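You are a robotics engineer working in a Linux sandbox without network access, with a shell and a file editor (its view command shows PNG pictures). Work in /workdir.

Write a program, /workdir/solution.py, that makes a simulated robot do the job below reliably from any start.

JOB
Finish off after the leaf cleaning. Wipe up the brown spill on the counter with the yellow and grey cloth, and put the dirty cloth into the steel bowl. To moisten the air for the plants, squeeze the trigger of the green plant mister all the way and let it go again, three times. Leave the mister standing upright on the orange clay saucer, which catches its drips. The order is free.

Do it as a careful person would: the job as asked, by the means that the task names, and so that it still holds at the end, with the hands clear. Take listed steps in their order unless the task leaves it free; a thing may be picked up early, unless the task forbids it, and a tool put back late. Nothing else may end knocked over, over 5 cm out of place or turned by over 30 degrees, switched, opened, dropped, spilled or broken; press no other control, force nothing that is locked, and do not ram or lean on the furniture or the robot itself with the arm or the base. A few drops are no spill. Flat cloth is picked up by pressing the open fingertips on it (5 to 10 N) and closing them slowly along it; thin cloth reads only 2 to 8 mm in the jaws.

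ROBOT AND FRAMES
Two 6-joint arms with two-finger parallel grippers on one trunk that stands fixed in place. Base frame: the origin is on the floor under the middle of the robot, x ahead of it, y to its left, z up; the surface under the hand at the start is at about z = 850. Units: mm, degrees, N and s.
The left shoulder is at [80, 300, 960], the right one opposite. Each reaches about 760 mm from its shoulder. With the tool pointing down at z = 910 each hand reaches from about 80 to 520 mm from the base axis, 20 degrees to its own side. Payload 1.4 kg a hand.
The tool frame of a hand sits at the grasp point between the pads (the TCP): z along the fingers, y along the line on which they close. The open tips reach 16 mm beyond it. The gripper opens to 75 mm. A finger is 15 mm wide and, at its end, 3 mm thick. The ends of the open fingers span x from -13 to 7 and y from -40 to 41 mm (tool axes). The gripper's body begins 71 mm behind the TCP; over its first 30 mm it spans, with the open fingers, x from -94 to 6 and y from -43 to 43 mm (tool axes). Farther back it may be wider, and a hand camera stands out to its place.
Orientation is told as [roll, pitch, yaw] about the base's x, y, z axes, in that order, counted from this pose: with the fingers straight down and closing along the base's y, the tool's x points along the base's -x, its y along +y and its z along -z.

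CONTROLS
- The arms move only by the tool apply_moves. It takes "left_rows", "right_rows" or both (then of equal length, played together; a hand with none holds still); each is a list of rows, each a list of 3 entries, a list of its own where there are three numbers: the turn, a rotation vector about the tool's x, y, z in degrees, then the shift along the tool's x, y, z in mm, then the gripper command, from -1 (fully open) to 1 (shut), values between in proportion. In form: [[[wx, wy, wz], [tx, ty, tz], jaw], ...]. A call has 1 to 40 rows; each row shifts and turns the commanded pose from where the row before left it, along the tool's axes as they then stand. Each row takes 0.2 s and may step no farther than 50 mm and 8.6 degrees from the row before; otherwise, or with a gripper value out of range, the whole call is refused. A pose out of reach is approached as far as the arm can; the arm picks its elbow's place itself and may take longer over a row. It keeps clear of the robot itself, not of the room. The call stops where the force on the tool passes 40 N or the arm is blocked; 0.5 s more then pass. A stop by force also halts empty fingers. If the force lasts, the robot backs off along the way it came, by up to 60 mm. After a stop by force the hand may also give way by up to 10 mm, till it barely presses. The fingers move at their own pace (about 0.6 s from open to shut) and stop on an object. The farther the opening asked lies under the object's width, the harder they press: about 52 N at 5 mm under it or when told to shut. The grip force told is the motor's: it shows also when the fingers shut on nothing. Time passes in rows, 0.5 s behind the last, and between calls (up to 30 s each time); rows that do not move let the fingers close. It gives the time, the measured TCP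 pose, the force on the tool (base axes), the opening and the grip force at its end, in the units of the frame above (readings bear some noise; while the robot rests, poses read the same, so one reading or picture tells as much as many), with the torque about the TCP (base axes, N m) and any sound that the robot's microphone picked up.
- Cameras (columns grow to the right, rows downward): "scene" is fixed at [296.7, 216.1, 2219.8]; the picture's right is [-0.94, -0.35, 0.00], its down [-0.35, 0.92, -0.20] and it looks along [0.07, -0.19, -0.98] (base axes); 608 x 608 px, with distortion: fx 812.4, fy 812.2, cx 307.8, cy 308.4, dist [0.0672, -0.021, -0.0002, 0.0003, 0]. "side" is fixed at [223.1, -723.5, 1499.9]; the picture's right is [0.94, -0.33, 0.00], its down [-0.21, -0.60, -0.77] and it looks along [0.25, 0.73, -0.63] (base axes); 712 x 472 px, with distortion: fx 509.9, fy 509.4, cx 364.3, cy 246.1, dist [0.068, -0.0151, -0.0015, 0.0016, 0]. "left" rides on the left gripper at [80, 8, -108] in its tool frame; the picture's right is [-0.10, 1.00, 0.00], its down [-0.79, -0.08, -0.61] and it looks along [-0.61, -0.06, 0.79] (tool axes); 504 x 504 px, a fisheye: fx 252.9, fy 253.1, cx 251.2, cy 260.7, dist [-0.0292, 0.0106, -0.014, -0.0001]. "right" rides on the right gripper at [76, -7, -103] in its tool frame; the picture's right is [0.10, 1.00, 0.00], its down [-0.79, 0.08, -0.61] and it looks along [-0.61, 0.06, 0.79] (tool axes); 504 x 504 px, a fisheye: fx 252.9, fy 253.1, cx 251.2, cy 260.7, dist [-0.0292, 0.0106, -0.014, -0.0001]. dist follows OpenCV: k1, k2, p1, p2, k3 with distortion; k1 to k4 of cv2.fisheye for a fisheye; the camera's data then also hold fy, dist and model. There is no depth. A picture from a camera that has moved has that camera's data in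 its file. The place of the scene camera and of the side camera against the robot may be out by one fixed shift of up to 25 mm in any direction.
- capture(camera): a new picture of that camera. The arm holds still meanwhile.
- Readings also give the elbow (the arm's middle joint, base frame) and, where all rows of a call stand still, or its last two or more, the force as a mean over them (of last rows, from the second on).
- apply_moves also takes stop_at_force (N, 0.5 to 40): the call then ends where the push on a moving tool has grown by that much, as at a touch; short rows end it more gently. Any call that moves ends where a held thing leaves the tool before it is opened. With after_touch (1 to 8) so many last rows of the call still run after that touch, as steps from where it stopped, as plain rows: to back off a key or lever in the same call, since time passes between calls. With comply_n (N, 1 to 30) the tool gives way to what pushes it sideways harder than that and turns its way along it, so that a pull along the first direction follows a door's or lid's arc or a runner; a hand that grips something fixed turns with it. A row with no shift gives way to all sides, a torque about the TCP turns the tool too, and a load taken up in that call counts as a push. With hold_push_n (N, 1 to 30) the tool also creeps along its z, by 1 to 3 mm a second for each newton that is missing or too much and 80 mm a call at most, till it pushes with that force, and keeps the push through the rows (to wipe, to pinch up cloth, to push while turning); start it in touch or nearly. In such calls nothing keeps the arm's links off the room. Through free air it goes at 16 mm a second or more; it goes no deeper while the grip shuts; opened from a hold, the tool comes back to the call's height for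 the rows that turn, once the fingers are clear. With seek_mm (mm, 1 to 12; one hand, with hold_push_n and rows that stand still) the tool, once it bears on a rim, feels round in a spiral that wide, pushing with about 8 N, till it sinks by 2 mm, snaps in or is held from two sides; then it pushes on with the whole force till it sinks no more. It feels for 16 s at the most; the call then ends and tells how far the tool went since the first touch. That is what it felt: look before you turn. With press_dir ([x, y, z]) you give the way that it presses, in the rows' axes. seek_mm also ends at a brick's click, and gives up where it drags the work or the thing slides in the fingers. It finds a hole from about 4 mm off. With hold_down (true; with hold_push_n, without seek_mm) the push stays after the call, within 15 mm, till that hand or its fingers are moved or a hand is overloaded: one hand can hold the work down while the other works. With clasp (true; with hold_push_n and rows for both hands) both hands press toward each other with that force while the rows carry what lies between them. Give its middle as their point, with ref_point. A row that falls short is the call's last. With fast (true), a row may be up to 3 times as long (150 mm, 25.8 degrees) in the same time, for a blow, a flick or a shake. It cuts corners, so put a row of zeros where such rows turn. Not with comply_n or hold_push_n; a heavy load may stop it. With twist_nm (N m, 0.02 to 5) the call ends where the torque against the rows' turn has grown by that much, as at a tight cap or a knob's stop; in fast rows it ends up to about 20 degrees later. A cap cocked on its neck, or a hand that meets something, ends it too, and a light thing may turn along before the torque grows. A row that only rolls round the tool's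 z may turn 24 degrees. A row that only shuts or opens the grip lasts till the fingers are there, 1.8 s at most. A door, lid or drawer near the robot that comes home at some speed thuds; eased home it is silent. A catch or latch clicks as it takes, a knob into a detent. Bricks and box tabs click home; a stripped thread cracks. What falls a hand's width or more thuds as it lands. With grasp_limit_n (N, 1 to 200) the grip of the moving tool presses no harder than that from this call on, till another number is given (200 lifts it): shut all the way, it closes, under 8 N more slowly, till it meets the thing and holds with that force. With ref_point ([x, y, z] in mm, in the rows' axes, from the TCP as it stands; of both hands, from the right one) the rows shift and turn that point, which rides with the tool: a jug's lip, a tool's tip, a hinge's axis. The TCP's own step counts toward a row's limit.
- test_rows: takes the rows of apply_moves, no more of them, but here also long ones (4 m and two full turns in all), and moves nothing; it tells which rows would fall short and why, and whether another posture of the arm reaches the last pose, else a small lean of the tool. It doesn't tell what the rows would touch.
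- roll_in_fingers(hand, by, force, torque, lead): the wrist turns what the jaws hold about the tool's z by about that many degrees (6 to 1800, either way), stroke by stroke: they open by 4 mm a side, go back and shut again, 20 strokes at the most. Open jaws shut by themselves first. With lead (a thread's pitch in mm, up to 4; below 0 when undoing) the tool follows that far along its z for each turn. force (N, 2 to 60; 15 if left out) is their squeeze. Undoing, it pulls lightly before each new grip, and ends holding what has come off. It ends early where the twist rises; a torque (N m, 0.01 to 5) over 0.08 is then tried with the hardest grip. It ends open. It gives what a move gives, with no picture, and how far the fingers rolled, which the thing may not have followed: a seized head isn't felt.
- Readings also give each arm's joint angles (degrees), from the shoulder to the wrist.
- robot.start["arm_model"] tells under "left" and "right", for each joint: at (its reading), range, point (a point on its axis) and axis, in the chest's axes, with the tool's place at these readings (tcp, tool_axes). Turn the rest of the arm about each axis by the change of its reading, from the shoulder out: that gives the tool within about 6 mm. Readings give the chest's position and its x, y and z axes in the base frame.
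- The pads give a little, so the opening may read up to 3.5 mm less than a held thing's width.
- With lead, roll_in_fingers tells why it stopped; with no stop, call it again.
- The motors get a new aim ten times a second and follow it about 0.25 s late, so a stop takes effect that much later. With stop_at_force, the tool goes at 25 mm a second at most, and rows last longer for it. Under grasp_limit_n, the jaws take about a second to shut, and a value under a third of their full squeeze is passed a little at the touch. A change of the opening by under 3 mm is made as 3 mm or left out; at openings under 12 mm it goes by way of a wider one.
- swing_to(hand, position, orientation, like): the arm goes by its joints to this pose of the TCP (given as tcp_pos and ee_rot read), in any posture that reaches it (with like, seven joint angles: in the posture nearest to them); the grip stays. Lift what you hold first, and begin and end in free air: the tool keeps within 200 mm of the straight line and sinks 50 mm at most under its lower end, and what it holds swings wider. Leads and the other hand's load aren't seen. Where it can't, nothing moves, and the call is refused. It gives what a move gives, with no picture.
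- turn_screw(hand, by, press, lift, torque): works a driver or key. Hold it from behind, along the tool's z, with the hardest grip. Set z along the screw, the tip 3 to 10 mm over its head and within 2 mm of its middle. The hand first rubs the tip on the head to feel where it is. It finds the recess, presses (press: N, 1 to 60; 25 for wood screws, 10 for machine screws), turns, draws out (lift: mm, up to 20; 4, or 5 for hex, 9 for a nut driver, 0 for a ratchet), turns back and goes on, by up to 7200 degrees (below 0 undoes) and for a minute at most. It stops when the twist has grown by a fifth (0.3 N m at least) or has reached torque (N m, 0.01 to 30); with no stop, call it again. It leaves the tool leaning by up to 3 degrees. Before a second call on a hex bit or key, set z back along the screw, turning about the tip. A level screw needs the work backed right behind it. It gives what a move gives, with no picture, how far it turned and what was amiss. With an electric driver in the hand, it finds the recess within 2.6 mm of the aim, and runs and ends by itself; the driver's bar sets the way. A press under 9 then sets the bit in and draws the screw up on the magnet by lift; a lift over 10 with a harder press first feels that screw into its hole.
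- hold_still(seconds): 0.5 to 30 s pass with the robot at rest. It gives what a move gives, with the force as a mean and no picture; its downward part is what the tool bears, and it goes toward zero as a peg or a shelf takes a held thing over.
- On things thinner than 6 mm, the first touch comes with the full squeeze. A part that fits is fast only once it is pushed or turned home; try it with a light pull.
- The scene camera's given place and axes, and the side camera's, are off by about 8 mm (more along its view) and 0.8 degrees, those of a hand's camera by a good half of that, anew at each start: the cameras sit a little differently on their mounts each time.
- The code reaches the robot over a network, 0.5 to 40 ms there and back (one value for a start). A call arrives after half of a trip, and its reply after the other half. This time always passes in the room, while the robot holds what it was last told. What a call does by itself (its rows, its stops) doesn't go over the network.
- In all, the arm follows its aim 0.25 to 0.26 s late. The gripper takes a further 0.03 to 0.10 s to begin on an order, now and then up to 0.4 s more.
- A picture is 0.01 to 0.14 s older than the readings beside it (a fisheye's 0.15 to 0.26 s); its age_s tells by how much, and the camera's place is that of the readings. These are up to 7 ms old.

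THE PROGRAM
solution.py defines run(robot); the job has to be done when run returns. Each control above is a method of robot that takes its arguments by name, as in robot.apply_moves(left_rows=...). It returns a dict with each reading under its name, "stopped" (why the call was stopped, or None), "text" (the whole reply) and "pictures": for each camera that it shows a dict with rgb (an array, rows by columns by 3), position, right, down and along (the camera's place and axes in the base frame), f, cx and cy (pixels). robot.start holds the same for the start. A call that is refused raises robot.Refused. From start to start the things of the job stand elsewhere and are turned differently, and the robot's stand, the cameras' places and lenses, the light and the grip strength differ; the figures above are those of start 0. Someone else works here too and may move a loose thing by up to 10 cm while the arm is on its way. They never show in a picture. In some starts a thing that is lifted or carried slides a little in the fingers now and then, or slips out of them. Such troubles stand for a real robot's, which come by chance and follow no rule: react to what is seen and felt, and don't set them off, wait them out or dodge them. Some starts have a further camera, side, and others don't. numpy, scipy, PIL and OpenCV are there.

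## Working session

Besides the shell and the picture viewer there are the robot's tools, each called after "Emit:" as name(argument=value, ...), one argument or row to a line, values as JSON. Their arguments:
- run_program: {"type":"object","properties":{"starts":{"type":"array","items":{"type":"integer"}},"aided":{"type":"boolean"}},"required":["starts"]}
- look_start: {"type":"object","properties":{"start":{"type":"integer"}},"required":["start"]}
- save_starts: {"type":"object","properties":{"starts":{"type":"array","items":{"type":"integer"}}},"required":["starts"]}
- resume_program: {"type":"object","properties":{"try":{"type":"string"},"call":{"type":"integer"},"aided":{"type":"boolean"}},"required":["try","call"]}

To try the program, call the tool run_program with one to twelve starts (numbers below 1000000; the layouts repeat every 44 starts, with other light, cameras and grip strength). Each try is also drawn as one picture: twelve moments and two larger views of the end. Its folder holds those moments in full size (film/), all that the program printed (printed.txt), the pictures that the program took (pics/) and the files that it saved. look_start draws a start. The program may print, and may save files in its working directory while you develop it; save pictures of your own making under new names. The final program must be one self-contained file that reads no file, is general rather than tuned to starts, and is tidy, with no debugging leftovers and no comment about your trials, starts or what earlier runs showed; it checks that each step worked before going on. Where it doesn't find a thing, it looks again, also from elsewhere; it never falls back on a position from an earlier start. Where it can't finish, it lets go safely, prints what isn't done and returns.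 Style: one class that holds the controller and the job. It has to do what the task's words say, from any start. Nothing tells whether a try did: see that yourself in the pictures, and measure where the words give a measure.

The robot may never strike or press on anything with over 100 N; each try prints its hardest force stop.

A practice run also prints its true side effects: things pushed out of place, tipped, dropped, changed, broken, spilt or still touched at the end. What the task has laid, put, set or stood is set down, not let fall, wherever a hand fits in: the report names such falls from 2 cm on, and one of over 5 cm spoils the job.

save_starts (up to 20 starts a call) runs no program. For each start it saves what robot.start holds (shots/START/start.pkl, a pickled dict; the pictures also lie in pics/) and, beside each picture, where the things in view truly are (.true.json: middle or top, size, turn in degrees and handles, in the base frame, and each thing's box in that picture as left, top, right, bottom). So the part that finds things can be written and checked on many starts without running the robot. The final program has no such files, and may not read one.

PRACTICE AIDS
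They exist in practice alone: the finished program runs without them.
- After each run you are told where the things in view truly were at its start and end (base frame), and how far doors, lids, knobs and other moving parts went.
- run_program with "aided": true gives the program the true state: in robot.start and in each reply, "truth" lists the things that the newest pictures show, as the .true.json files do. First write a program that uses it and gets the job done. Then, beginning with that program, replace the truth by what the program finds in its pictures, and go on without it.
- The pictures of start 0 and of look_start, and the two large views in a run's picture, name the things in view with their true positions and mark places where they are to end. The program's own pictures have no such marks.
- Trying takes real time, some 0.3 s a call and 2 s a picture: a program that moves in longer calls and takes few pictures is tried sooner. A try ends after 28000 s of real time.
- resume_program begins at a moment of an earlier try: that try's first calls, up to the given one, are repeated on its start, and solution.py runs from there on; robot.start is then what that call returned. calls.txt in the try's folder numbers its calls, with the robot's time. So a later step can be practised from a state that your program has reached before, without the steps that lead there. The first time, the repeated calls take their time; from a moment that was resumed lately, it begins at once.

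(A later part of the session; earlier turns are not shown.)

```bash
cd /workdir && cat dev/final.sh && cat dev/b.sh && cat dev/sp.py && cat src/00_head.py src/10_geometry.py src/20_camera.py
```

```text
#!/bin/sh
cd /workdir; cat src/*.py | grep -v "note(" | grep -v "self.dbg" > solution.py; python -m py_compile solution.py
#!/bin/sh
cd /workdir; cat src/[0-8]*.py dev/dbg.py ${1:-dev/e.py} > solution.py; python -m py_compile solution.py
exec(open('/workdir/dev/core.py').read())
import os
class R: pass
ims=[]
for d in sorted(sum([glob.glob('/workdir/runs/%s*'%a) for a in sys.argv[1:]],[])):
    fs=sorted(glob.glob(d+'/pics/*scene.png')); run=os.path.basename(d)
    r=R(); r.start=load(0); J=LeafCareFinish(r)
    a,b=[rpic(run,os.path.basename(f)[:-4]) for f in (fs[0],fs[-1])]
    sp=J.find_spill(a); c=np.argwhere(sp).mean(0).astype(int); sl=np.s_[c[0]-36:c[0]+36,c[1]-36:c[1]+36]
    t=[np.clip((J.plan_view(p,J.balanced(p),0)[sl]-1)*500+150,0,255).astype(np.uint8)[::-1,::-1,::-1] for p in (a,b)]
    v=cv2.resize(np.hstack(t),None,fx=2,fy=2); cv2.putText(v,run[9:],(3,15),0,0.5,(0,0,255),1); ims.append(v)
cv2.imwrite('/workdir/dev/m.png',mont(ims,4))
"""Mist the air, stand the mister on its saucer, wipe up the spill and put the cloth in the bowl."""
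import itertools

import cv2
import numpy as np
from scipy import ndimage, optimize
from scipy.spatial import ConvexHull
from scipy.spatial.transform import Rotation

HANDS = LEFT, RIGHT = 'left', 'right'
UP, LEVEL = np.array([0.0, 0.0, 1.0]), np.array([1.0, 1.0, 0.0])

# The things of the job (mm).
COUNTER = 850.0
BOWL_RADIUS, BOWL_HEIGHT = 130.0, 125.0
SAUCER_RADIUS, SAUCER_HEIGHT, SAUCER_FLOOR = 75.0, 28.0, 8.0
BOTTLE_RADIUS = 33.0
LEAF_HEIGHT, LEAF_SPREAD = 180.0, 70.0

# The part of the counter that is searched, as a grid of x and y.
PLAN_STEP = 2.5
PLAN = np.stack(np.meshgrid(np.arange(170, 1020, PLAN_STEP), np.arange(-570, 520, PLAN_STEP), indexing='ij'), -1)

# Pictures.
FISHEYE_RIM = 1.06
EDGE_FLOOR = 2.0

# The arm and its hand (mm). A finger section is its z, its least x and its thickness.
SHOULDER_OFFSET, UPPER_ARM, FOREARM, WRIST_LINK = 20.0, 264.0, 252.3, 74.0
WRIST_TO_TCP = np.array([44.0, 0.0, 166.3])
FINGER_SECTIONS = ((15.1, -5.2, 2.8), (-9, -25.3, 6.4), (-36, -45.4, 17.5))
FULL_OPENING = 75.0
HAND_BALLS = np.array(
    [(80, 0, -108, 24), (52, 0, -113, 12), (28, 0, -117, 12), (-44, 0, -122, 33), (-95, 0, -166, 38)]
    + [(x, y, -86, 15) for x in (-82, -57, -31, -6) for y in (-31, 0, 31)]
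    + [(x, y, z, 12) for x, z in ((-3, -55), (-28, -55), (-53, -60), (-3, -30), (-28, -30)) for y in (-40, 0, 40)]
    + [(-3, y, 4, 12) for y in (-30, 0, 30)], float)
ARM_RADII = np.array([33] * 7 + [72] + [33] * 7 + [42] + [40] * 8, float)
SOFTNESS = 1 / np.array([80e3, 68e3, 90e3, 11e3, 11e3, 11e3])
STICKING = np.radians([0.15, 0.5, 0.4, 0.45, 0.25, 0.15])
# Where the way is free to choose, the arm stays this far short of straight (mm).
EASY_SLACK = 10.0
# A hand that trails its command by more than this (mm) counts as blocked if a step doesn't move it.
LONGEST_LAG = 55.0

# Grips on the mister: where a point between the fingers' sloping upper edges comes to lie, toward the
# nozzle and over the foot (mm), and how far the fingers point upward to keep that edge off the head (degrees).
EDGE_POINT, EDGE_SLOPE = np.array([-18.6, 0.0, -1.0]), 0.83
TRIGGER_GRIP = (16.0, 172.6, 15.0)
COLLAR_GRIPS = ((0.0, 167.0, 0.0), (0.0, 166.0, -6.0))
COLLAR_OPENING = 46.0
STAND_OFF = 120.0
MISTER_WEIGHT = 3.6
# The mister is carried this high; the loaded arm may sink by so much on its way, and by so much at a stop (mm).
CARRY_HEIGHT, LOADED_DIP, STOP_DIP = 45.0, 16.0, 25.0
# At arm's length the mister is stood short of the saucer's middle (mm), and foot first (degrees).
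STRETCHES = ((-3, 0), (2, 0), (5, 3), (7, 6), (10, 9), (13, 12), (18, 10), (17, 14))
SQUEEZES = 3

# Handling the cloth: heights of the TCP over the counter (mm) and forces (N).
CLOTH_TOUCH, CLOTH_HOVER, CLOTH_CLEAR = 20.0, 100.0, 310.0
PINCH_FORCE, WIPE_FORCE, CLOTH_WEIGHT = 7.0, 3.5, 0.3


class LeafCareFinish:
    """The controller and the job. A step that can't be done raises a RuntimeError that tells why."""

    def __init__(self, robot):
        self.robot = robot
        self.readings = dict(robot.start)
        chest, chest_axes = np.array(robot.start['chest position']), np.array(robot.start['chest axes'])
        # Places are kept as the scene camera gives them; offset takes a hand's readings into that frame,
        # and slant is the pitch and the roll by which they are off.
        self.offset = {hand: np.zeros(3) for hand in HANDS}
        self.slant = {hand: np.zeros(2) for hand in HANDS}
        self.placed = set()
        self.base, self.command, self.trim = {}, {}, {}
        self.load = dict.fromkeys(HANDS, 0.0)
        self.opening = dict.fromkeys(HANDS, FULL_OPENING)
        self.mount, self.mount_share = {}, dict.fromkeys(HANDS, 0.0)
        for hand in HANDS:
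            points = chest + np.array(robot.start['arm_model'][hand]['point']) @ chest_axes
            self.base[hand] = np.r_[points[0, :2], points[1, 2]]
            self.command[hand], self.trim[hand] = self.read_pose(hand), np.zeros(6)
        self.bowl = self.saucer = self.mister = self.cloth = self.spill = self.leaves = None
        # The held mister's pose in the tool frame.
        self.hold = None
        self.carry_height = CARRY_HEIGHT
        self.squeezes = 0

    # ----------------------------------------------------------------- geometry

    @staticmethod
    def unit(vectors):
        vectors = np.asarray(vectors, float)
        return vectors / np.maximum(np.linalg.norm(vectors, axis=-1, keepdims=True), 1e-9)

    @staticmethod
    def dot(a, b):
        return (a * b).sum(-1, keepdims=True)

    @staticmethod
    def turn(vector):
        """Rotation matrix of a rotation vector in degrees."""
        return Rotation.from_rotvec(np.asarray(vector, float), degrees=True).as_matrix()

    @staticmethod
    def turn_vector(matrix):
        return Rotation.from_matrix(matrix).as_rotvec(degrees=True)

    @staticmethod
    def attitude(roll, pitch, yaw):
        """Tool axes (as columns) for an orientation as the robot tells it."""
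        return Rotation.from_euler('xyz', [roll, pitch, yaw], degrees=True).as_matrix() @ np.diag([-1.0, 1, -1])

    @staticmethod
    def lathe(profile, count=24):
        """Corners of a round part with this (height, radius) profile."""
        angles = np.arange(count) * 2 * np.pi / count
        return np.vstack([np.c_[r * np.cos(angles), r * np.sin(angles), np.full(count, h)] for h, r in profile])

    @staticmethod
    def prism(profile, half_width):
        """Corners of a flat-sided part with this (x, z) profile."""
        return np.array([[x, side * half_width, z] for x, z in profile for side in (-1, 1)], float)

    # ------------------------------------------------------------------ cameras

    @staticmethod
    def project(pic, points):
        """Pixels of base-frame points."""
        axes = np.array([pic['right'], pic['down'], pic['along']])
        x, y, z = np.moveaxis((np.asarray(points, float) - pic['position']) @ axes.T, -1, 0)
        k = pic.get('dist', np.zeros(5))
        if pic.get('model') == 'fisheye':
            radius = np.maximum(np.hypot(x, y), 1e-9)
            angle = np.minimum(np.arctan2(radius, z), 1.35)
            gain = angle * np.polyval([k[3], k[2], k[1], k[0], 1], angle ** 2) / radius
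            u, v = x * gain, y * gain
        else:
            a, b = x / np.maximum(z, 1), y / np.maximum(z, 1)
            r2 = np.minimum(a * a + b * b, 2.0)
            gain = np.polyval([k[4], k[1], k[0], 1], r2)
            u = a * gain + 2 * k[2] * a * b + k[3] * (r2 + 2 * a * a)
            v = b * gain + 2 * k[3] * a * b + k[2] * (r2 + 2 * b * b)
        return np.stack([pic['cx'] + pic['f'] * u, pic['cy'] + pic.get('fy', pic['f']) * v], -1)

    @staticmethod
    def in_view(pic, pixels, margin=2):
        """Which pixels lie in the lit part of the picture."""
        rows, columns = pic['rgb'].shape[:2]
        u, v = pixels[..., 0], pixels[..., 1]
        seen = (u > margin) & (v > margin) & (u < columns - 1 - margin) & (v < rows - 1 - margin)
        if pic.get('model') == 'fisheye':
            seen &= np.hypot(u - pic['cx'], v - pic['cy']) < FISHEYE_RIM * pic['f'] - margin
        return seen

    @staticmethod
    def sample(image, pixels):
        """Bilinear values of a one-channel image."""
        return ndimage.map_coordinates(image, [pixels[..., 1], pixels[..., 0]], order=1, mode='nearest')

    @classmethod
    def silhouette(cls, eye, parts, others=(), spacing=3.0):
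        """Points round the union of convex parts as seen from eye, and the edge's direction at each.

        Stretches that overlap one of the other parts are left out.
        """
        ahead = cls.unit(np.vstack(parts).mean(0) - eye)
        across = cls.unit(np.cross(ahead, np.eye(3)[np.argmin(abs(ahead))]))
        plane = np.array([across, np.cross(ahead, across)]).T

        def flat(points):
            return (points - eye) @ plane / np.maximum((points - eye) @ ahead, 5)[:, None]

        hulls = [ConvexHull(flat(part)) for part in [*parts, *others]]
        found = []
        for part, hull in zip(parts, hulls):
            loop = part[np.r_[hull.vertices, hull.vertices[0]]]
            steps = np.diff(loop, axis=0)
            ends = np.cumsum(np.linalg.norm(steps, axis=1))
            marks = np.arange(spacing / 2, ends[-1], spacing)
            index = np.searchsorted(ends, marks)
            along = cls.unit(steps[index])
            points = loop[index + 1] - along * (ends[index] - marks)[:, None]
            slack = 1.0 / np.linalg.norm(points - eye, axis=1)
            free = np.ones(len(points), bool)
            for other in hulls:
                if other is not hull:
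                    free &= (flat(points) @ other.equations[:, :2].T + other.equations[:, 2]).max(1) > slack
            found.append(np.hstack([points, along])[free])
        found = np.vstack(found)
        return found[:, :3], found[:, 3:]

    def edge_profiles(self, pic, image, points, along, reach):
        """How sharply the image falls outward across the edges, up to reach pixels off them."""
        pixels = self.project(pic, points)
        tangent = self.unit(self.project(pic, points + 0.5 * along) - pixels)
        normal = np.c_[tangent[:, 1], -tangent[:, 0]]
        offsets = np.arange(-reach - 2, reach + 2.01, 0.5)
        grid = pixels[:, None] + offsets[:, None] * normal[:, None]
        values = sum(self.sample(image, grid + side * tangent[:, None]) for side in (-1, 0, 1)) / 3
        fall = -2 * ndimage.gaussian_filter1d(values, 1.6, axis=1, order=1, mode='nearest')
        return pixels, normal, offsets[3:-3], (fall * self.in_view(pic, grid, 4))[:, 3:-3]

    def fit_model(self, pic, layers, pose, slack, reaches, others=()):
        """Move a model till its outline lies on the picture's edges.

        layers: pairs of an image and the convex parts that are bright in it.
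        slack: how far the pose may plausibly be off (mm along, degrees about the base's axes).
        others: base-frame parts that may hide the model.
        Returns the pose and the share of the outline that found its edge.
        """
        slack = np.asarray(slack, float)

        def moved(x):
            return pose[0] + x[:3] * slack[:3], self.turn(x[3:] * slack[3:]) @ pose[1]

        def misses(x):
            origin, axes = moved(x)
            return ((self.project(pic, model @ axes.T + origin) - goal) * normal).sum(1)

        x = np.zeros(6)
        for reach in reaches:
            origin, axes = moved(x)
            eye = (pic['position'] - origin) @ axes
            found = []
            for image, parts in layers:
                if image is None:
                    continue
                rest = [part for _, more in layers if more is not parts for part in more]
                rest += [(part - origin) @ axes for part in others]
                points, along = self.silhouette(eye, parts, rest)
                pixels, normal, offsets, fall = self.edge_profiles(
                    pic, image, points @ axes.T + origin, along @ axes.T, reach)
                best = 1 + np.argmax((fall * (1 - 0.4 * (offsets / reach) ** 2))[:, 1:-1], axis=1)
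                before, peak, after = (fall[np.arange(len(best)), best + i] for i in (-1, 0, 1))
                fine = np.clip(0.25 * (after - before) / np.maximum(2 * peak - before - after, 1e-6), -0.5, 0.5)
                goal = pixels + (offsets[best] + fine)[:, None] * normal
                found.append(np.c_[points, goal, normal, peak][self.in_view(pic, pixels, 5)])
            found = np.vstack(found)
            if len(found) < 12:
                return pose, 0.0
            model, goal, normal, peak = found[:, :3], found[:, 3:5], found[:, 5:7], found[:, 7]
            trust = np.clip(peak / max(0.5 * np.percentile(peak, 75), EDGE_FLOOR), 0, 1)
            for _ in range(4):
                miss = misses(x)
                weight = trust / (1 + (miss / (0.3 * reach)) ** 2)
                jacobian = np.array([misses(x + 1e-3 * step) - miss for step in np.eye(6)]).T / 1e-3
                x -= np.linalg.solve(jacobian.T @ (weight[:, None] * jacobian) + np.eye(6),
                                     jacobian.T @ (weight * miss) + x)
        return moved(x), np.mean((abs(misses(x)) < 1.2) & (peak > EDGE_FLOOR))
```

```bash
cd /workdir && cat src/30_models.py src/40_find.py
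```

```text
    # ------------------------------------------------------------------- shapes

    @classmethod
    def mister_parts(cls):
        """The mister's green parts, its label and its white head: x toward the nozzle, z up from the foot."""
        green = [cls.lathe([(0, 30.5), (3, 33), (33, 33)], 32),
                 cls.lathe([(89, 33), (101, 33), (106, 31.8), (141.5, 12)], 32),
                 cls.lathe([(141.5, 12), (162, 12)]),
                 cls.lathe([(162, 14.5), (181, 14.5)]),
                 cls.lathe([(181, 10.5), (194, 10.5)]),
                 cls.prism([(31, 200), (39, 200), (46, 175), (39.5, 175)], 6),
                 cls.prism([(46, 175), (39.5, 175), (38.5, 155), (43.5, 155)], 6),
                 cls.prism([(44, 205), (57, 205), (57, 221), (44, 221)], 8)]
        label = [cls.lathe([(33, 33), (89, 33)], 32)]
        head = [cls.prism([(43, 203), (43, 221), (39, 223), (-26, 221), (-33, 215), (-37, 200),
                           (-17, 193), (11, 193)], 12),
                cls.prism([(-37, 200), (-40, 185), (-35, 178), (-17, 193)], 12)]
        return green, label, head

    @staticmethod
    def finger_parts(opening):
        """The fingers in the tool frame, and the block that they stand on."""
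        fingers = []
        face = opening / 2
        for side in (-1, 1):
            sections = [[[6, side * face, z], [6, side * (face + thick), z],
                         [back, side * face, z], [back, side * (face + 1), z]]
                        for z, back, thick in FINGER_SECTIONS]
            fingers += [np.array(a + b, float) for a, b in zip(sections, sections[1:])]
        block = np.array(list(itertools.product((-90, 8), (-25 - face, 25 + face), (-35, -70))), float)
        return fingers, [block]

    # ----------------------------------------------------------- finding things

    def plan_view(self, pic, image, height, unseen=0.0):
        """The image laid out on the plan, as if all in it were at this height over the counter."""
        pixels = self.project(pic, np.dstack([PLAN, np.full(PLAN.shape[:2], COUNTER + height)])).astype(np.float32)
        view = cv2.remap(image.astype(np.float32), pixels[..., 0], pixels[..., 1], cv2.INTER_LINEAR)
        view[~self.in_view(pic, pixels)] = unseen
        return view

    def balanced(self, pic):
        """The picture's colours, scaled so that the bare counter has 1 in each."""
        if 'balanced' not in pic:
            rgb = cv2.GaussianBlur(pic['rgb'].astype(np.float32), (0, 0), 0.7)
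            middle = (abs(PLAN[..., 0] - 600) < 230) & (abs(PLAN[..., 1]) < 300)
            colours = self.plan_view(pic, rgb, 0)[middle]
            light = colours.min(1)
            pale = colours[(light >= 0.6 * np.percentile(light, 90)) & (light >= 0.6 * colours.max(1))]
            pic['balanced'] = rgb / np.maximum(np.median(pale, 0) if len(pale) else rgb.mean((0, 1)), 1)
        return pic['balanced']

    @staticmethod
    def greenness(rgb):
        rgb = rgb.astype(np.float32)
        return rgb[..., 1] - 0.9 * rgb[..., 0] - 0.25 * rgb[..., 2]

    @staticmethod
    def blobs(mask, least_area):
        """The connected patches of a plan mask with at least that many square mm, largest first."""
        labels, count = ndimage.label(mask)
        areas = np.bincount(labels.ravel(), minlength=count + 1)[1:] * PLAN_STEP ** 2
        return [labels == 1 + i for i in np.argsort(-areas) if areas[i] >= least_area]

    def find_round(self, pic, image, height, radius, inner, outer):
        """Middle and contrast of the circle where the image is highest just inside against just outside."""
        reach = int((radius + outer[1]) / PLAN_STEP) + 1
        beyond = np.hypot(*np.mgrid[-reach:reach + 1, -reach:reach + 1]) * PLAN_STEP - radius
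        inside, outside = (((beyond >= low) & (beyond <= high)).astype(np.float32) for low, high in (inner, outer))
        score = cv2.filter2D(self.plan_view(pic, image, height), -1, inside / inside.sum() - outside / outside.sum(),
                             borderType=cv2.BORDER_REPLICATE)
        score[PLAN[..., 0] < 300] = 0
        peak = np.unravel_index(np.argmax(score), score.shape)
        top = (score > 0.93 * score[peak]) & (np.linalg.norm(PLAN - PLAN[peak], axis=-1) < 15)
        return np.r_[PLAN[top].mean(0), COUNTER] if top.any() else None, score[peak]

    def find_saucer(self, pic):
        red, green, _ = np.moveaxis(self.balanced(pic), -1, 0)
        orange = np.clip(((red - green) / (red + green + 0.1) - 0.08) / 0.12, 0, 1)
        middle, contrast = self.find_round(pic, orange, SAUCER_HEIGHT, SAUCER_RADIUS, (-12, -1), (1, 12))
        return middle if contrast > 0.35 else None

    def find_bowl(self, pic):
        dark = np.clip((0.8 - self.balanced(pic).max(-1)) / 0.3, 0, 1)
        middle, contrast = self.find_round(pic, dark, BOWL_HEIGHT, BOWL_RADIUS, (-18, -7), (-4, 8))
        return middle if contrast > 0.3 else None

    def match_model(self, pic, layers, pose, ways, reach):
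        """Slide a model along two ways, up to reach pixels, to where the picture speaks most for it.

        layers: from back to front, pairs of evidence (an image from -1 to 1, or None) and convex parts.
        Returns the evidence summed under the model, its mean, and the pose.
        """
        origin, axes = pose
        outlines = [[self.project(pic, part @ axes.T + origin) for part in parts] for _, parts in layers]
        corners = np.vstack(sum(outlines, []))
        low = np.floor(corners.min(0))
        size = np.minimum(np.ceil(corners.max(0) - low).astype(int) + 1, 900)
        canvas = np.zeros(size[::-1], np.uint8)
        for number, group in enumerate(outlines, 1):
            for outline in group:
                hull = cv2.convexHull(((outline - low) * 16).astype(np.int32))
                cv2.fillConvexPoly(canvas, hull, number, shift=4)
        score, area = 0, 1
        for number, (evidence, _) in enumerate(layers, 1):
            if evidence is not None:
                window = cv2.warpAffine(evidence, np.c_[np.eye(2), reach - low], tuple(size + 2 * reach))
                score = score + cv2.matchTemplate(window, (canvas == number).astype(np.float32), cv2.TM_CCORR)
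                area += (canvas == number).sum()
        _, total, _, place = cv2.minMaxLoc(score)
        middle = origin + 120 * axes[:, 2]
        rates = (self.project(pic, middle + ways) - self.project(pic, middle)).T
        return total, total / area, (origin + np.linalg.solve(rates, np.subtract(place, reach)) @ ways, axes)

    def match_mister(self, pic, pose, reach, head_only=False):
        """Match the mister, or just its head and nozzle, in a picture from above."""
        if 'green' not in pic:
            pic['green'] = np.clip((self.greenness(self.balanced(pic)) - 0.02) / 0.12, -1, 1)
            blue = self.balanced(pic)[..., 2]
            around = cv2.medianBlur((100 * np.where(blue < 0.7, 0.95, np.minimum(blue, 2))).astype(np.uint8), 61) / 100
            pic['white'] = np.clip((blue / around - 1.1) / 0.1, -1, 1).astype(np.float32)
        body, label, head = self.mister_parts()
        top = self.prism([(43, 219), (39, 223), (-26, 221), (-31, 217)], 11)
        layers = [(pic['green'], body[:1]), (None, label), (pic['green'], body[1:-1]),
                  (pic['green'], body[-1:]), (None, head), (pic['white'], [top])]
        return self.match_model(pic, layers[3:] if head_only else layers, pose, np.eye(3)[:2], reach)

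    def find_mister(self, pic):
        """Pose of the upright mister in a picture from above, or None."""
        green = self.plan_view(pic, self.greenness(self.balanced(pic)), 100) > 0.1
        matches = [self.match_mister(pic, (np.r_[PLAN[blob].mean(0), COUNTER], self.turn(yaw * UP)), 25)
                   for blob in self.blobs(green, 600)[:3] for yaw in range(0, 360, 12)]
        if not matches:
            return None
        foot, axes = max(matches, key=lambda match: match[0])[2]
        _, share, pose = max((self.match_mister(pic, (foot, self.turn(yaw * UP) @ axes), 5)
                              for yaw in range(-10, 11, 2)), key=lambda match: match[0])
        return pose if share > 0.5 else None

    def find_leaves(self, pic):
        """On the plan, how far each place is from the plants' leaves; None till the mister can be told from them."""
        if self.mister is None:
            return None
        red, green, blue = np.moveaxis(cv2.GaussianBlur(self.balanced(pic), (0, 0), 1.5), -1, 0)
        leafy = self.plan_view(pic, (green > 1.12 * red + 0.01) & (green > 1.03 * blue), LEAF_HEIGHT) > 0.5
        leafy &= np.linalg.norm(PLAN - self.mister[0][:2], axis=-1) > 110
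        leafy = ndimage.binary_opening(ndimage.binary_closing(leafy, iterations=2), iterations=3)
        return ndimage.distance_transform_edt(~leafy) * PLAN_STEP if leafy.any() else None

    def find_cloth(self, pic, near=None):
        """Plan points of the cloth's yellow face, and of its grey one where little yellow shows, or None."""
        red, green, blue = np.moveaxis(self.balanced(pic), -1, 0)
        yellow = (np.minimum(red, green) - blue > 0.15 * green + 0.05) & (green > 0.95 * red) & (red > 0.7 * green)
        grey = (blue - np.maximum(red, green) > 0.16 * blue + 0.01) & (red > 0.85 * green) & (blue < 1)
        for faces, least_area in ((yellow, 8000), (yellow | grey, 2500)):
            shown = ndimage.binary_closing(self.plan_view(pic, faces, 10) > 0.5, iterations=2) & (PLAN[..., 0] > 300)
            for patch in self.blobs(ndimage.binary_opening(shown, iterations=2), least_area):
                if near is None or np.linalg.norm(PLAN[patch] - near[:2], axis=1).min() < 60:
                    return PLAN[patch]
        return None

    def brownness(self, pic):
        """On the plan, how much browner than the bare counter each place is; not a number where it is hidden."""
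        red, green, blue = np.moveaxis(self.plan_view(pic, self.balanced(pic), 0), -1, 0)
        warmth = (red - blue) / (red + blue + 0.05)
        redness = (red - green) / (red + green + 0.05)
        plain = (green > 0.4) & (redness > 0.1 * warmth - 0.03) & (redness < 0.5 * warmth + 0.03)
        plain &= (warmth > -0.08) & (warmth < 0.27)
        return np.where(plain, warmth, np.nan)

    def find_spill(self, pic):
        """Plan mask of the spill with the drops round it, or None."""
        brown = ndimage.binary_opening(self.brownness(pic) > 0.06) & (PLAN[..., 0] > 300)
        patches = self.blobs(ndimage.binary_opening(brown, iterations=3), 900)
        return brown & ndimage.binary_dilation(patches[0], iterations=10) if patches else None
```

```bash
cd /workdir && cat src/50_arm.py
```

```text
    # ------------------------------------------------------------ the arm's shape

    def joints(self, hand, pose):
        """A point on each joint's axis and the axes for one tool pose or many, and about how many mm are to spare."""
        position, axes = pose
        ahead = axes[..., 2]
        wrist = position - axes @ WRIST_TO_TCP
        outward = self.unit((wrist - self.base[hand]) * LEVEL)
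        side = np.cross(UP, outward)
        link = self.unit(ahead - side * self.dot(ahead, side))
        shoulder, bend = self.base[hand] + SHOULDER_OFFSET * outward, wrist - WRIST_LINK * link
        line = self.unit(bend - shoulder)
        span = self.dot(bend - shoulder, line)
        part = (UPPER_ARM ** 2 - FOREARM ** 2 + span ** 2) / (2 * span)
        elbow = shoulder + part * line + np.sqrt(np.maximum(UPPER_ARM ** 2 - part ** 2, 0)) * np.cross(line, side)
        forearm = self.unit(bend - elbow)
        nod = np.degrees(np.arctan2(self.dot(np.cross(forearm, link), side), self.dot(forearm, link))) - 13.8
        sway = np.degrees(np.arcsin(np.clip(self.dot(ahead, side), -1, 1)))
        roll = np.degrees(np.arctan2(self.dot(axes[..., 0], side), self.dot(axes[..., 1], side)))
        slack = UPPER_ARM + FOREARM - span
        spare = np.min([slack, 3 * slack - 11, self.dot(bend - shoulder, outward) - 20, span - 150,
                        2 * (88 - abs(nod)), 2 * (80 - abs(sway)), 2 * (115 - abs(roll))], axis=0)
        return (np.array(np.broadcast_arrays(self.base[hand], shoulder, elbow, bend, wrist, wrist)),
                np.array(np.broadcast_arrays(UP, side, side, side, np.cross(link, side), ahead)), spare[..., 0])

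    def jacobian(self, hand, pose):
        """The tool's shift (mm) and turn (radians) for a radian of each joint."""
        points, axes, _ = self.joints(hand, pose)
        return np.hstack([np.cross(axes, pose[0] - points), axes]).T

    def joint_way(self, hand, start, goal):
        """How far each joint turns between two poses near each other."""
        twist = np.r_[goal[0] - start[0], np.radians(self.turn_vector(goal[1] @ start[1].T))]
        weights = np.array([1, 1, 1, 200, 200, 200])
        jacobian = self.jacobian(hand, goal) * weights[:, None]
        return np.linalg.solve(jacobian.T @ jacobian + 400 * np.eye(6), jacobian.T @ (twist * weights))

    @staticmethod
    def from_post(points, foot, radius, height):
        """Distances from an upright cylinder."""
        beside = np.linalg.norm((points - foot)[..., :2], axis=-1) - radius
        beyond = points[..., 2] - foot[2] - height
        return np.hypot(np.maximum(beside, 0), np.maximum(beyond, 0)) + np.minimum(np.maximum(beside, beyond), 0)

    def from_bowl(self, points):
        """Distances from the bowl's wall."""
        radius, height = np.linalg.norm((points - self.bowl)[..., :2], axis=-1), points[..., 2] - COUNTER - BOWL_HEIGHT
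        return np.where(height > 0, np.hypot(radius - BOWL_RADIUS, height),
                        abs(np.hypot(radius, 0.95 * height) - BOWL_RADIUS))

    def from_mister(self, points):
        """Distances from the mister's bottle and from the box round its head and trigger."""
        foot, axes = self.mister
        beyond = abs((points - foot) @ axes - [8, 0, 180]) - [50, 15, 45]
        head = np.linalg.norm(np.maximum(beyond, 0), axis=-1) + np.minimum(beyond.max(-1), 0)
        return np.minimum(head, self.from_post(points, foot, BOTTLE_RADIUS, 130))

    def from_leaves(self, points):
        cells = (points[..., :2] - PLAN[0, 0]) / PLAN_STEP
        beyond = abs(points[..., 2] - COUNTER - LEAF_HEIGHT) - LEAF_SPREAD
        return np.hypot(self.sample(self.leaves, cells[..., ::-1]), np.maximum(beyond, 0))

    def stretch(self, start, end, shares):
        """Positions and axes at these shares of the straight way between two poses."""
        return (start[0] + np.outer(shares, end[0] - start[0]),
                self.turn(np.outer(shares, self.turn_vector(end[1] @ start[1].T))) @ start[1])

    def between(self, poses, step, turn=7.0):
        """Poses along the straight lines through the given ones, without the first."""
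        filled = []
        for start, end in zip(poses, poses[1:]):
            angle = np.linalg.norm(self.turn_vector(end[1] @ start[1].T))
            count = int(np.ceil(max(1, np.linalg.norm(end[0] - start[0]) / step, angle / turn)))
            filled += zip(*self.stretch(start, end, np.arange(1, count + 1) / count))
        return filled

    def trace(self, poses):
        """Positions and axes close together along a path."""
        pieces = [self.stretch(start, end, np.linspace(0, 1, 13)) for start, end in zip(poses, poses[1:] or poses)]
        return tuple(np.concatenate(part) for part in zip(*pieces))

    def room(self, hand, path, with_mister=True, dip=0.0):
        """At each pose of a traced path, how far the arm keeps from its limits and, sunk by dip, from everything."""
        positions, axes = path
        joints, spare = self.joints(hand, path)[0], self.joints(hand, self.as_read(hand, path))[2]
        shares = np.linspace(0, 1, 9)[1:, None, None]
        points = np.concatenate([*(a + shares * (b - a) for a, b in zip(joints[1:4], joints[2:5])),
                                 positions + np.einsum('pij,bj->bpi', axes, HAND_BALLS[:, :3])]) - dip * UP
        over_counter = (points[..., 0] > 250) & (np.linalg.norm(points - positions, axis=-1) > 75)
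        gaps = [np.where(over_counter, points[..., 2] - COUNTER, 500)]
        if self.bowl is not None:
            gaps.append(self.from_bowl(points))
        if self.saucer is not None:
            gaps.append(self.from_post(points, self.saucer, SAUCER_RADIUS, SAUCER_HEIGHT))
        if self.leaves is not None:
            gaps.append(self.from_leaves(points))
        if self.mister is not None and with_mister:
            gaps.append(self.from_mister(points))
        gaps = np.min(gaps, axis=0) - np.r_[ARM_RADII, HAND_BALLS[:, 3]][:, None]
        return np.minimum(gaps.min(0), 10 + 2 * spare)

    def ease(self, hand, poses, with_mister=True, enough=30):
        """The least room along a path, in mm up to enough."""
        return min(enough, self.room(hand, self.trace(poses), with_mister).min())

    @staticmethod
    def way_cost(positions, room, per_mm):
        """A smooth cost for a path's length and for each stretch of it with less than about 30 mm of room."""
        lengths = np.linalg.norm(np.gradient(positions, axis=0), axis=1)
        return 6 * np.logaddexp.reduce(np.r_[-5, np.log((1 + lengths) / 350) - room / 6]) + per_mm * lengths.sum()

    # ------------------------------------------------------------------- moving

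    def read_pose(self, hand):
        return self.readings[hand + '_tcp_pos'] + self.offset[hand], self.attitude(*self.readings[hand + '_ee_rot'])

    def as_read(self, hand, pose, sign=1):
        """What the hand reads at one true pose or many; with a sign of -1, the other way round."""
        position, axes = pose
        pitch, roll = sign * self.slant[hand]
        side = np.cross(UP, self.unit((position - axes @ WRIST_TO_TCP - self.base[hand]) * LEVEL))
        return position, self.turn(pitch * side) @ axes @ self.turn(roll * UP)

    def pose(self, hand):
        return self.as_read(hand, self.read_pose(hand), -1)

    def lag(self, hand):
        return np.linalg.norm(self.command[hand][0] - self.pose(hand)[0])

    def send(self, hand, commands, openings):
        rows = [[self.turn_vector(axes.T @ next_axes).tolist(), (axes.T @ (next_position - position)).tolist(),
                 float(np.clip(1 - 2 * opening / FULL_OPENING, -1, 1))]
                for (position, axes), (next_position, next_axes), opening
                in zip([self.command[hand], *commands], commands, openings)]
        reply = self.robot.apply_moves(**{hand + '_rows': rows})
        self.readings.update(reply)
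        self.command[hand], self.opening[hand] = commands[-1], openings[-1]
        return reply

    def play(self, hand, commands, openings=None):
        """Send the hand through these commanded poses, a row each; returns the last reply."""
        openings = [self.opening[hand]] * len(commands) if openings is None else openings
        for first in range(0, len(commands), 40):
            reply = self.send(hand, commands[first:first + 40], openings[first:first + 40])
            if reply['stopped'] or 'out of reach' in reply['text']:
                self.stay(hand)
                break
        return reply

    def stay(self, hand):
        """Command a hand to where it has come to rest, since rows that fell short leave its command unknown."""
        self.trim[hand][:] = 0
        carrying = self.load[hand] == MISTER_WEIGHT and self.gripping(hand)
        if carrying:
            self.carry_height = CARRY_HEIGHT + STOP_DIP
        for load in (MISTER_WEIGHT * carrying, 0.0):
            self.load[hand] = load
            position, axes = self.command[hand] = self.aim(hand, self.reachable(hand, self.pose(hand)))
            orientation = Rotation.from_matrix(axes @ self.attitude(0, 0, 0)).as_euler('xyz', degrees=True)
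            self.readings.update(self.robot.swing_to(hand=hand, position=(position - self.offset[hand]).tolist(),
                                                     orientation=orientation.tolist(),
                                                     like=self.readings[hand + '_joint angles']))
            if not self.readings['stopped']:
                return

    def aim(self, hand, pose, sliding=np.zeros(6)):
        """The command that brings the soft arm to a pose, against its load and its joints' friction."""
        position, tool = pose = self.as_read(hand, pose)
        points, axes, _ = self.joints(hand, pose)
        angles = self.trim[hand] + self.load[hand] * SOFTNESS * self.jacobian(hand, pose)[2] + STICKING * sliding
        for point, axis, angle in zip(points[::-1], axes[::-1], angles[::-1]):
            spin = self.turn(np.degrees(angle) * axis)
            position, tool = point + spin @ (position - point), spin @ tool
        return position, tool

    def reachable(self, hand, pose, slack=2.5):
        """The pose, drawn in as far as it takes to leave the arm that many mm short of straight."""
        points, _, _ = self.joints(hand, self.as_read(hand, pose))
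        span = points[3] - points[1]
        return pose[0] - max(0, np.linalg.norm(span) + slack - UPPER_ARM - FOREARM) * self.unit(span), pose[1]

    def move(self, hand, *poses, step=40):
        """Take the hand along straight lines through the poses; tells whether it went unhindered."""
        start = self.pose(hand)
        path = [start, *(self.reachable(hand, pose) for pose in self.between([start, *poses], 60, 20))]
        sliding = np.clip(self.joint_way(hand, path[-2], path[-1]) / np.radians(0.15), -1, 1)
        commands = [*(self.aim(hand, pose) for pose in path[1:-1]), self.aim(hand, path[-1], sliding)]
        return not self.play(hand, self.between([self.command[hand], *commands], step))['stopped']

    def learn_trim(self, hand, pose):
        """Correct the next commands for how far the hand has come to rest from this pose."""
        rest = self.joint_way(hand, self.pose(hand), self.reachable(hand, pose))
        self.trim[hand] += 0.7 * rest / max(1, abs(rest).max() / 0.025)

    def settle(self, hand, pose, within, tries, step):
        """Move to a pose and correct what is left."""
        pose = self.reachable(hand, pose)
        for _ in range(tries):
            if not self.move(hand, pose, step=step) or np.linalg.norm(self.pose(hand)[0] - pose[0]) < within:
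                return
            self.learn_trim(hand, pose)
            if self.lag(hand) > LONGEST_LAG:
                return

    def set_opening(self, hand, opening, rows=1, rest=0):
        """Open or shut the fingers on the spot; tells whether that went unhindered."""
        openings = [*np.linspace(self.opening[hand], opening, rows + 1)[1:], *[opening] * rest]
        return not self.play(hand, [self.command[hand]] * len(openings), openings)['stopped']

    def tool_pose(self, position, tilt, yaw):
        """The tool leaning by tilt from straight down, its fingers pointing toward yaw."""
        return np.array(position, float), self.attitude(0, -tilt, yaw)

    @staticmethod
    def yaw_of(axes):
        return np.degrees(np.arctan2(-axes[0, 1], axes[1, 1]))

    @staticmethod
    def tilt_of(axes):
        return np.degrees(np.arccos(np.clip(-axes[2, 2], -1, 1)))

    def bearing(self, hand, place):
        return np.degrees(np.arctan2(*(place[:2] - self.base[hand][:2])[::-1]))

    def parking(self, hand):
        yaw = 15 if hand == LEFT else -40
        place = self.base[hand] + self.turn(yaw * UP) @ [260, 0, 0]
        return self.tool_pose([*place[:2], COUNTER + 230], 50, yaw)

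    def follow(self, hand, way, step=40):
        """Go along a way leg by leg, with a look after each; tells whether nothing came between."""
        poses = self.between([self.pose(hand), *way], step, 15)
        for leg in np.array_split(np.arange(len(poses)), np.ceil(len(poses) / 6)):
            if not self.move(hand, *(poses[i] for i in leg), step=step) or self.things_moved():
                return False
            if self.load[hand] and self.pose(hand)[0][2] < poses[leg[-1]][0][2]:
                self.learn_trim(hand, poses[leg[-1]])
        return True

    def clear_way(self, hand, goal):
        """Poses that take the empty hand to a goal, clear of things, or None."""
        def above(pose, height, back):
            yaw, tilt = self.yaw_of(pose[1]), self.tilt_of(pose[1])
            place = pose[0] - self.turn(yaw * UP) @ [back, 0, 0]
            place[2] = max(place[2], COUNTER + height)
            return self.reachable(hand, self.tool_pose(place, np.clip(tilt, 0.7 * height - 85, 70), yaw), EASY_SLACK)

        start = self.pose(hand)
        ways = [[goal]] + [[above(start, height, leave), above(goal, height, arrive), goal]
                           for height, leave, arrive in itertools.product((150, 210, 270), (0, 60), (0, 60))]
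        ways += [[above(goal, height, arrive), goal] for height in (150, 210, 270) for arrive in (0, 60)]

        def cost(way):
            path = self.trace([start, *way])
            return self.way_cost(path[0], self.room(hand, path), 0.005)

        way = min(ways, key=cost)
        if self.ease(hand, [start, *way]) < min(5, self.ease(hand, [start]), self.ease(hand, [goal])) - 8:
            return None
        self.trim[hand][:] = 0
        return way

    def travel(self, hand, goal):
        way = self.clear_way(hand, goal)
        if way is None:
            raise RuntimeError(f'the {hand} hand has no clear way')
        if not self.move(hand, *way):
            raise RuntimeError(f'the {hand} hand met something on its way')

    def park(self, hand):
        position, axes = self.pose(hand)
        if np.linalg.norm(position - self.parking(hand)[0]) > 25:
            if position[2] < COUNTER + 100:
                raised = self.tool_pose([*position[:2], COUNTER + 150], max(self.tilt_of(axes), 12), self.yaw_of(axes))
                self.move(hand, raised, step=25)
            self.travel(hand, self.parking(hand))

    def shift_frame(self, hand, shift):
        """Learn that the hand is that far from where it was thought; the other counts as alike till it is known."""
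        self.placed.add(hand)
        for each in HANDS:
            if each == hand or each not in self.placed:
                self.offset[each] = self.offset[each] + shift
                self.base[each] = self.base[each] + shift
                self.command[each] = (self.command[each][0] + shift, self.command[each][1])

    @staticmethod
    def other(hand):
        return RIGHT if hand == LEFT else LEFT

    def bowl_hand(self):
        """The hand on the bowl's side, which puts the cloth away; the other one has more room for the rest."""
        return min(HANDS, key=lambda hand: np.linalg.norm(self.bowl - self.base[hand]))

    # ------------------------------------------------------------------ looking

    def look(self, camera):
        if camera in HANDS:
            # A hand's picture is older than its readings, so the arm has to be at rest for a while.
            self.readings.update(self.robot.hold_still(seconds=0.5))
        return self.take_in(camera, self.robot.capture(camera=camera))

    def take_in(self, camera, reply):
        """A camera's picture from a reply, placed in the frame that things are kept in."""
        pic = dict(reply['pictures'][camera])
        pic['position'] = np.array(pic['position'], float)
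        if camera in HANDS:
            pic['position'] += self.offset[camera]
            self.correct_mount(camera, pic)
        return pic

    def views(self):
        """Pictures of the counter, from ever more places."""
        yield self.look('scene')
        for hand in HANDS:
            self.park(hand)
        yield self.look('scene')
        if 'side' in self.robot.start['pictures']:
            yield self.look('side')
        for hand, yaw in ((LEFT, -30), (RIGHT, 30)):
            self.travel(hand, self.tool_pose(self.base[hand] + self.turn(yaw * UP) @ [330, 0, 220], 50, yaw))
            pic = self.look(hand)
            self.park(hand)
            yield pic

    def refresh(self, pic, *names):
        """Update those of these things that the picture shows; returns the others."""
        missing = []
        for name in names:
            found = getattr(self, 'find_' + name)(pic)
            if found is None:
                missing.append(name)
            else:
                setattr(self, name, found)
        return missing

    def survey(self, *names):
        """Find these things anew, and on the way whatever else stands about."""
        for pic in self.views():
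            if pic.get('model') != 'fisheye':
                self.refresh(pic, *{'bowl', 'saucer', 'mister'}.difference(names))
            names = self.refresh(pic, *names)
            if not names:
                return
        raise RuntimeError('could not find the ' + ' and the '.join(names))

    def things_moved(self):
        """Look from above; tells whether the bowl, the saucer or the standing mister is somewhere else now."""
        def places():
            return [self.bowl, self.saucer, None if self.mister is None else self.collar(self.mister)]

        before, mister = places(), self.mister
        self.refresh(self.look('scene'), 'bowl', 'saucer', *(['mister'] if self.hold is None else []))
        shifts = [0 if old is None else np.linalg.norm(new - old) for old, new in zip(before, places())]
        note('   shifts', np.round(shifts))
        if mister is not None and shifts[2] < 15:
            self.mister = mister
        return max(shifts) >= 15

    def correct_mount(self, hand, pic):
        """Place a hand's camera by the open fingers that it sees."""
        position, axes = self.read_pose(hand)
        camera_axes = np.array([pic['right'], pic['down'], pic['along']]).T
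        self.mount.setdefault(hand, (axes.T @ (pic['position'] - position), axes.T @ camera_axes))
        fingers, block = self.finger_parts(FULL_OPENING)
        layers = [(-pic['rgb'].mean(2), fingers), (None, block)]
        for shift in itertools.product((0, -8, 8), repeat=2):
            if self.mount_share[hand] > 0.95 or self.readings[hand + '_opening'] < FULL_OPENING - 1.5:
                break
            (origin, seen), share = self.fit_model(pic, layers, (position + camera_axes[:, :2] @ shift, axes),
                                                   [4, 4, 4, 0.4, 0.4, 0.4], [12, 6, 3, 2])
            if share > max(0.6, self.mount_share[hand]):
                self.mount[hand] = (seen.T @ (pic['position'] - origin), seen.T @ camera_axes)
                self.mount_share[hand] = share
        position, axes = self.pose(hand)
        pic['position'] = position + axes @ self.mount[hand][0]
        pic['right'], pic['down'], pic['along'] = (axes @ self.mount[hand][1]).T
```

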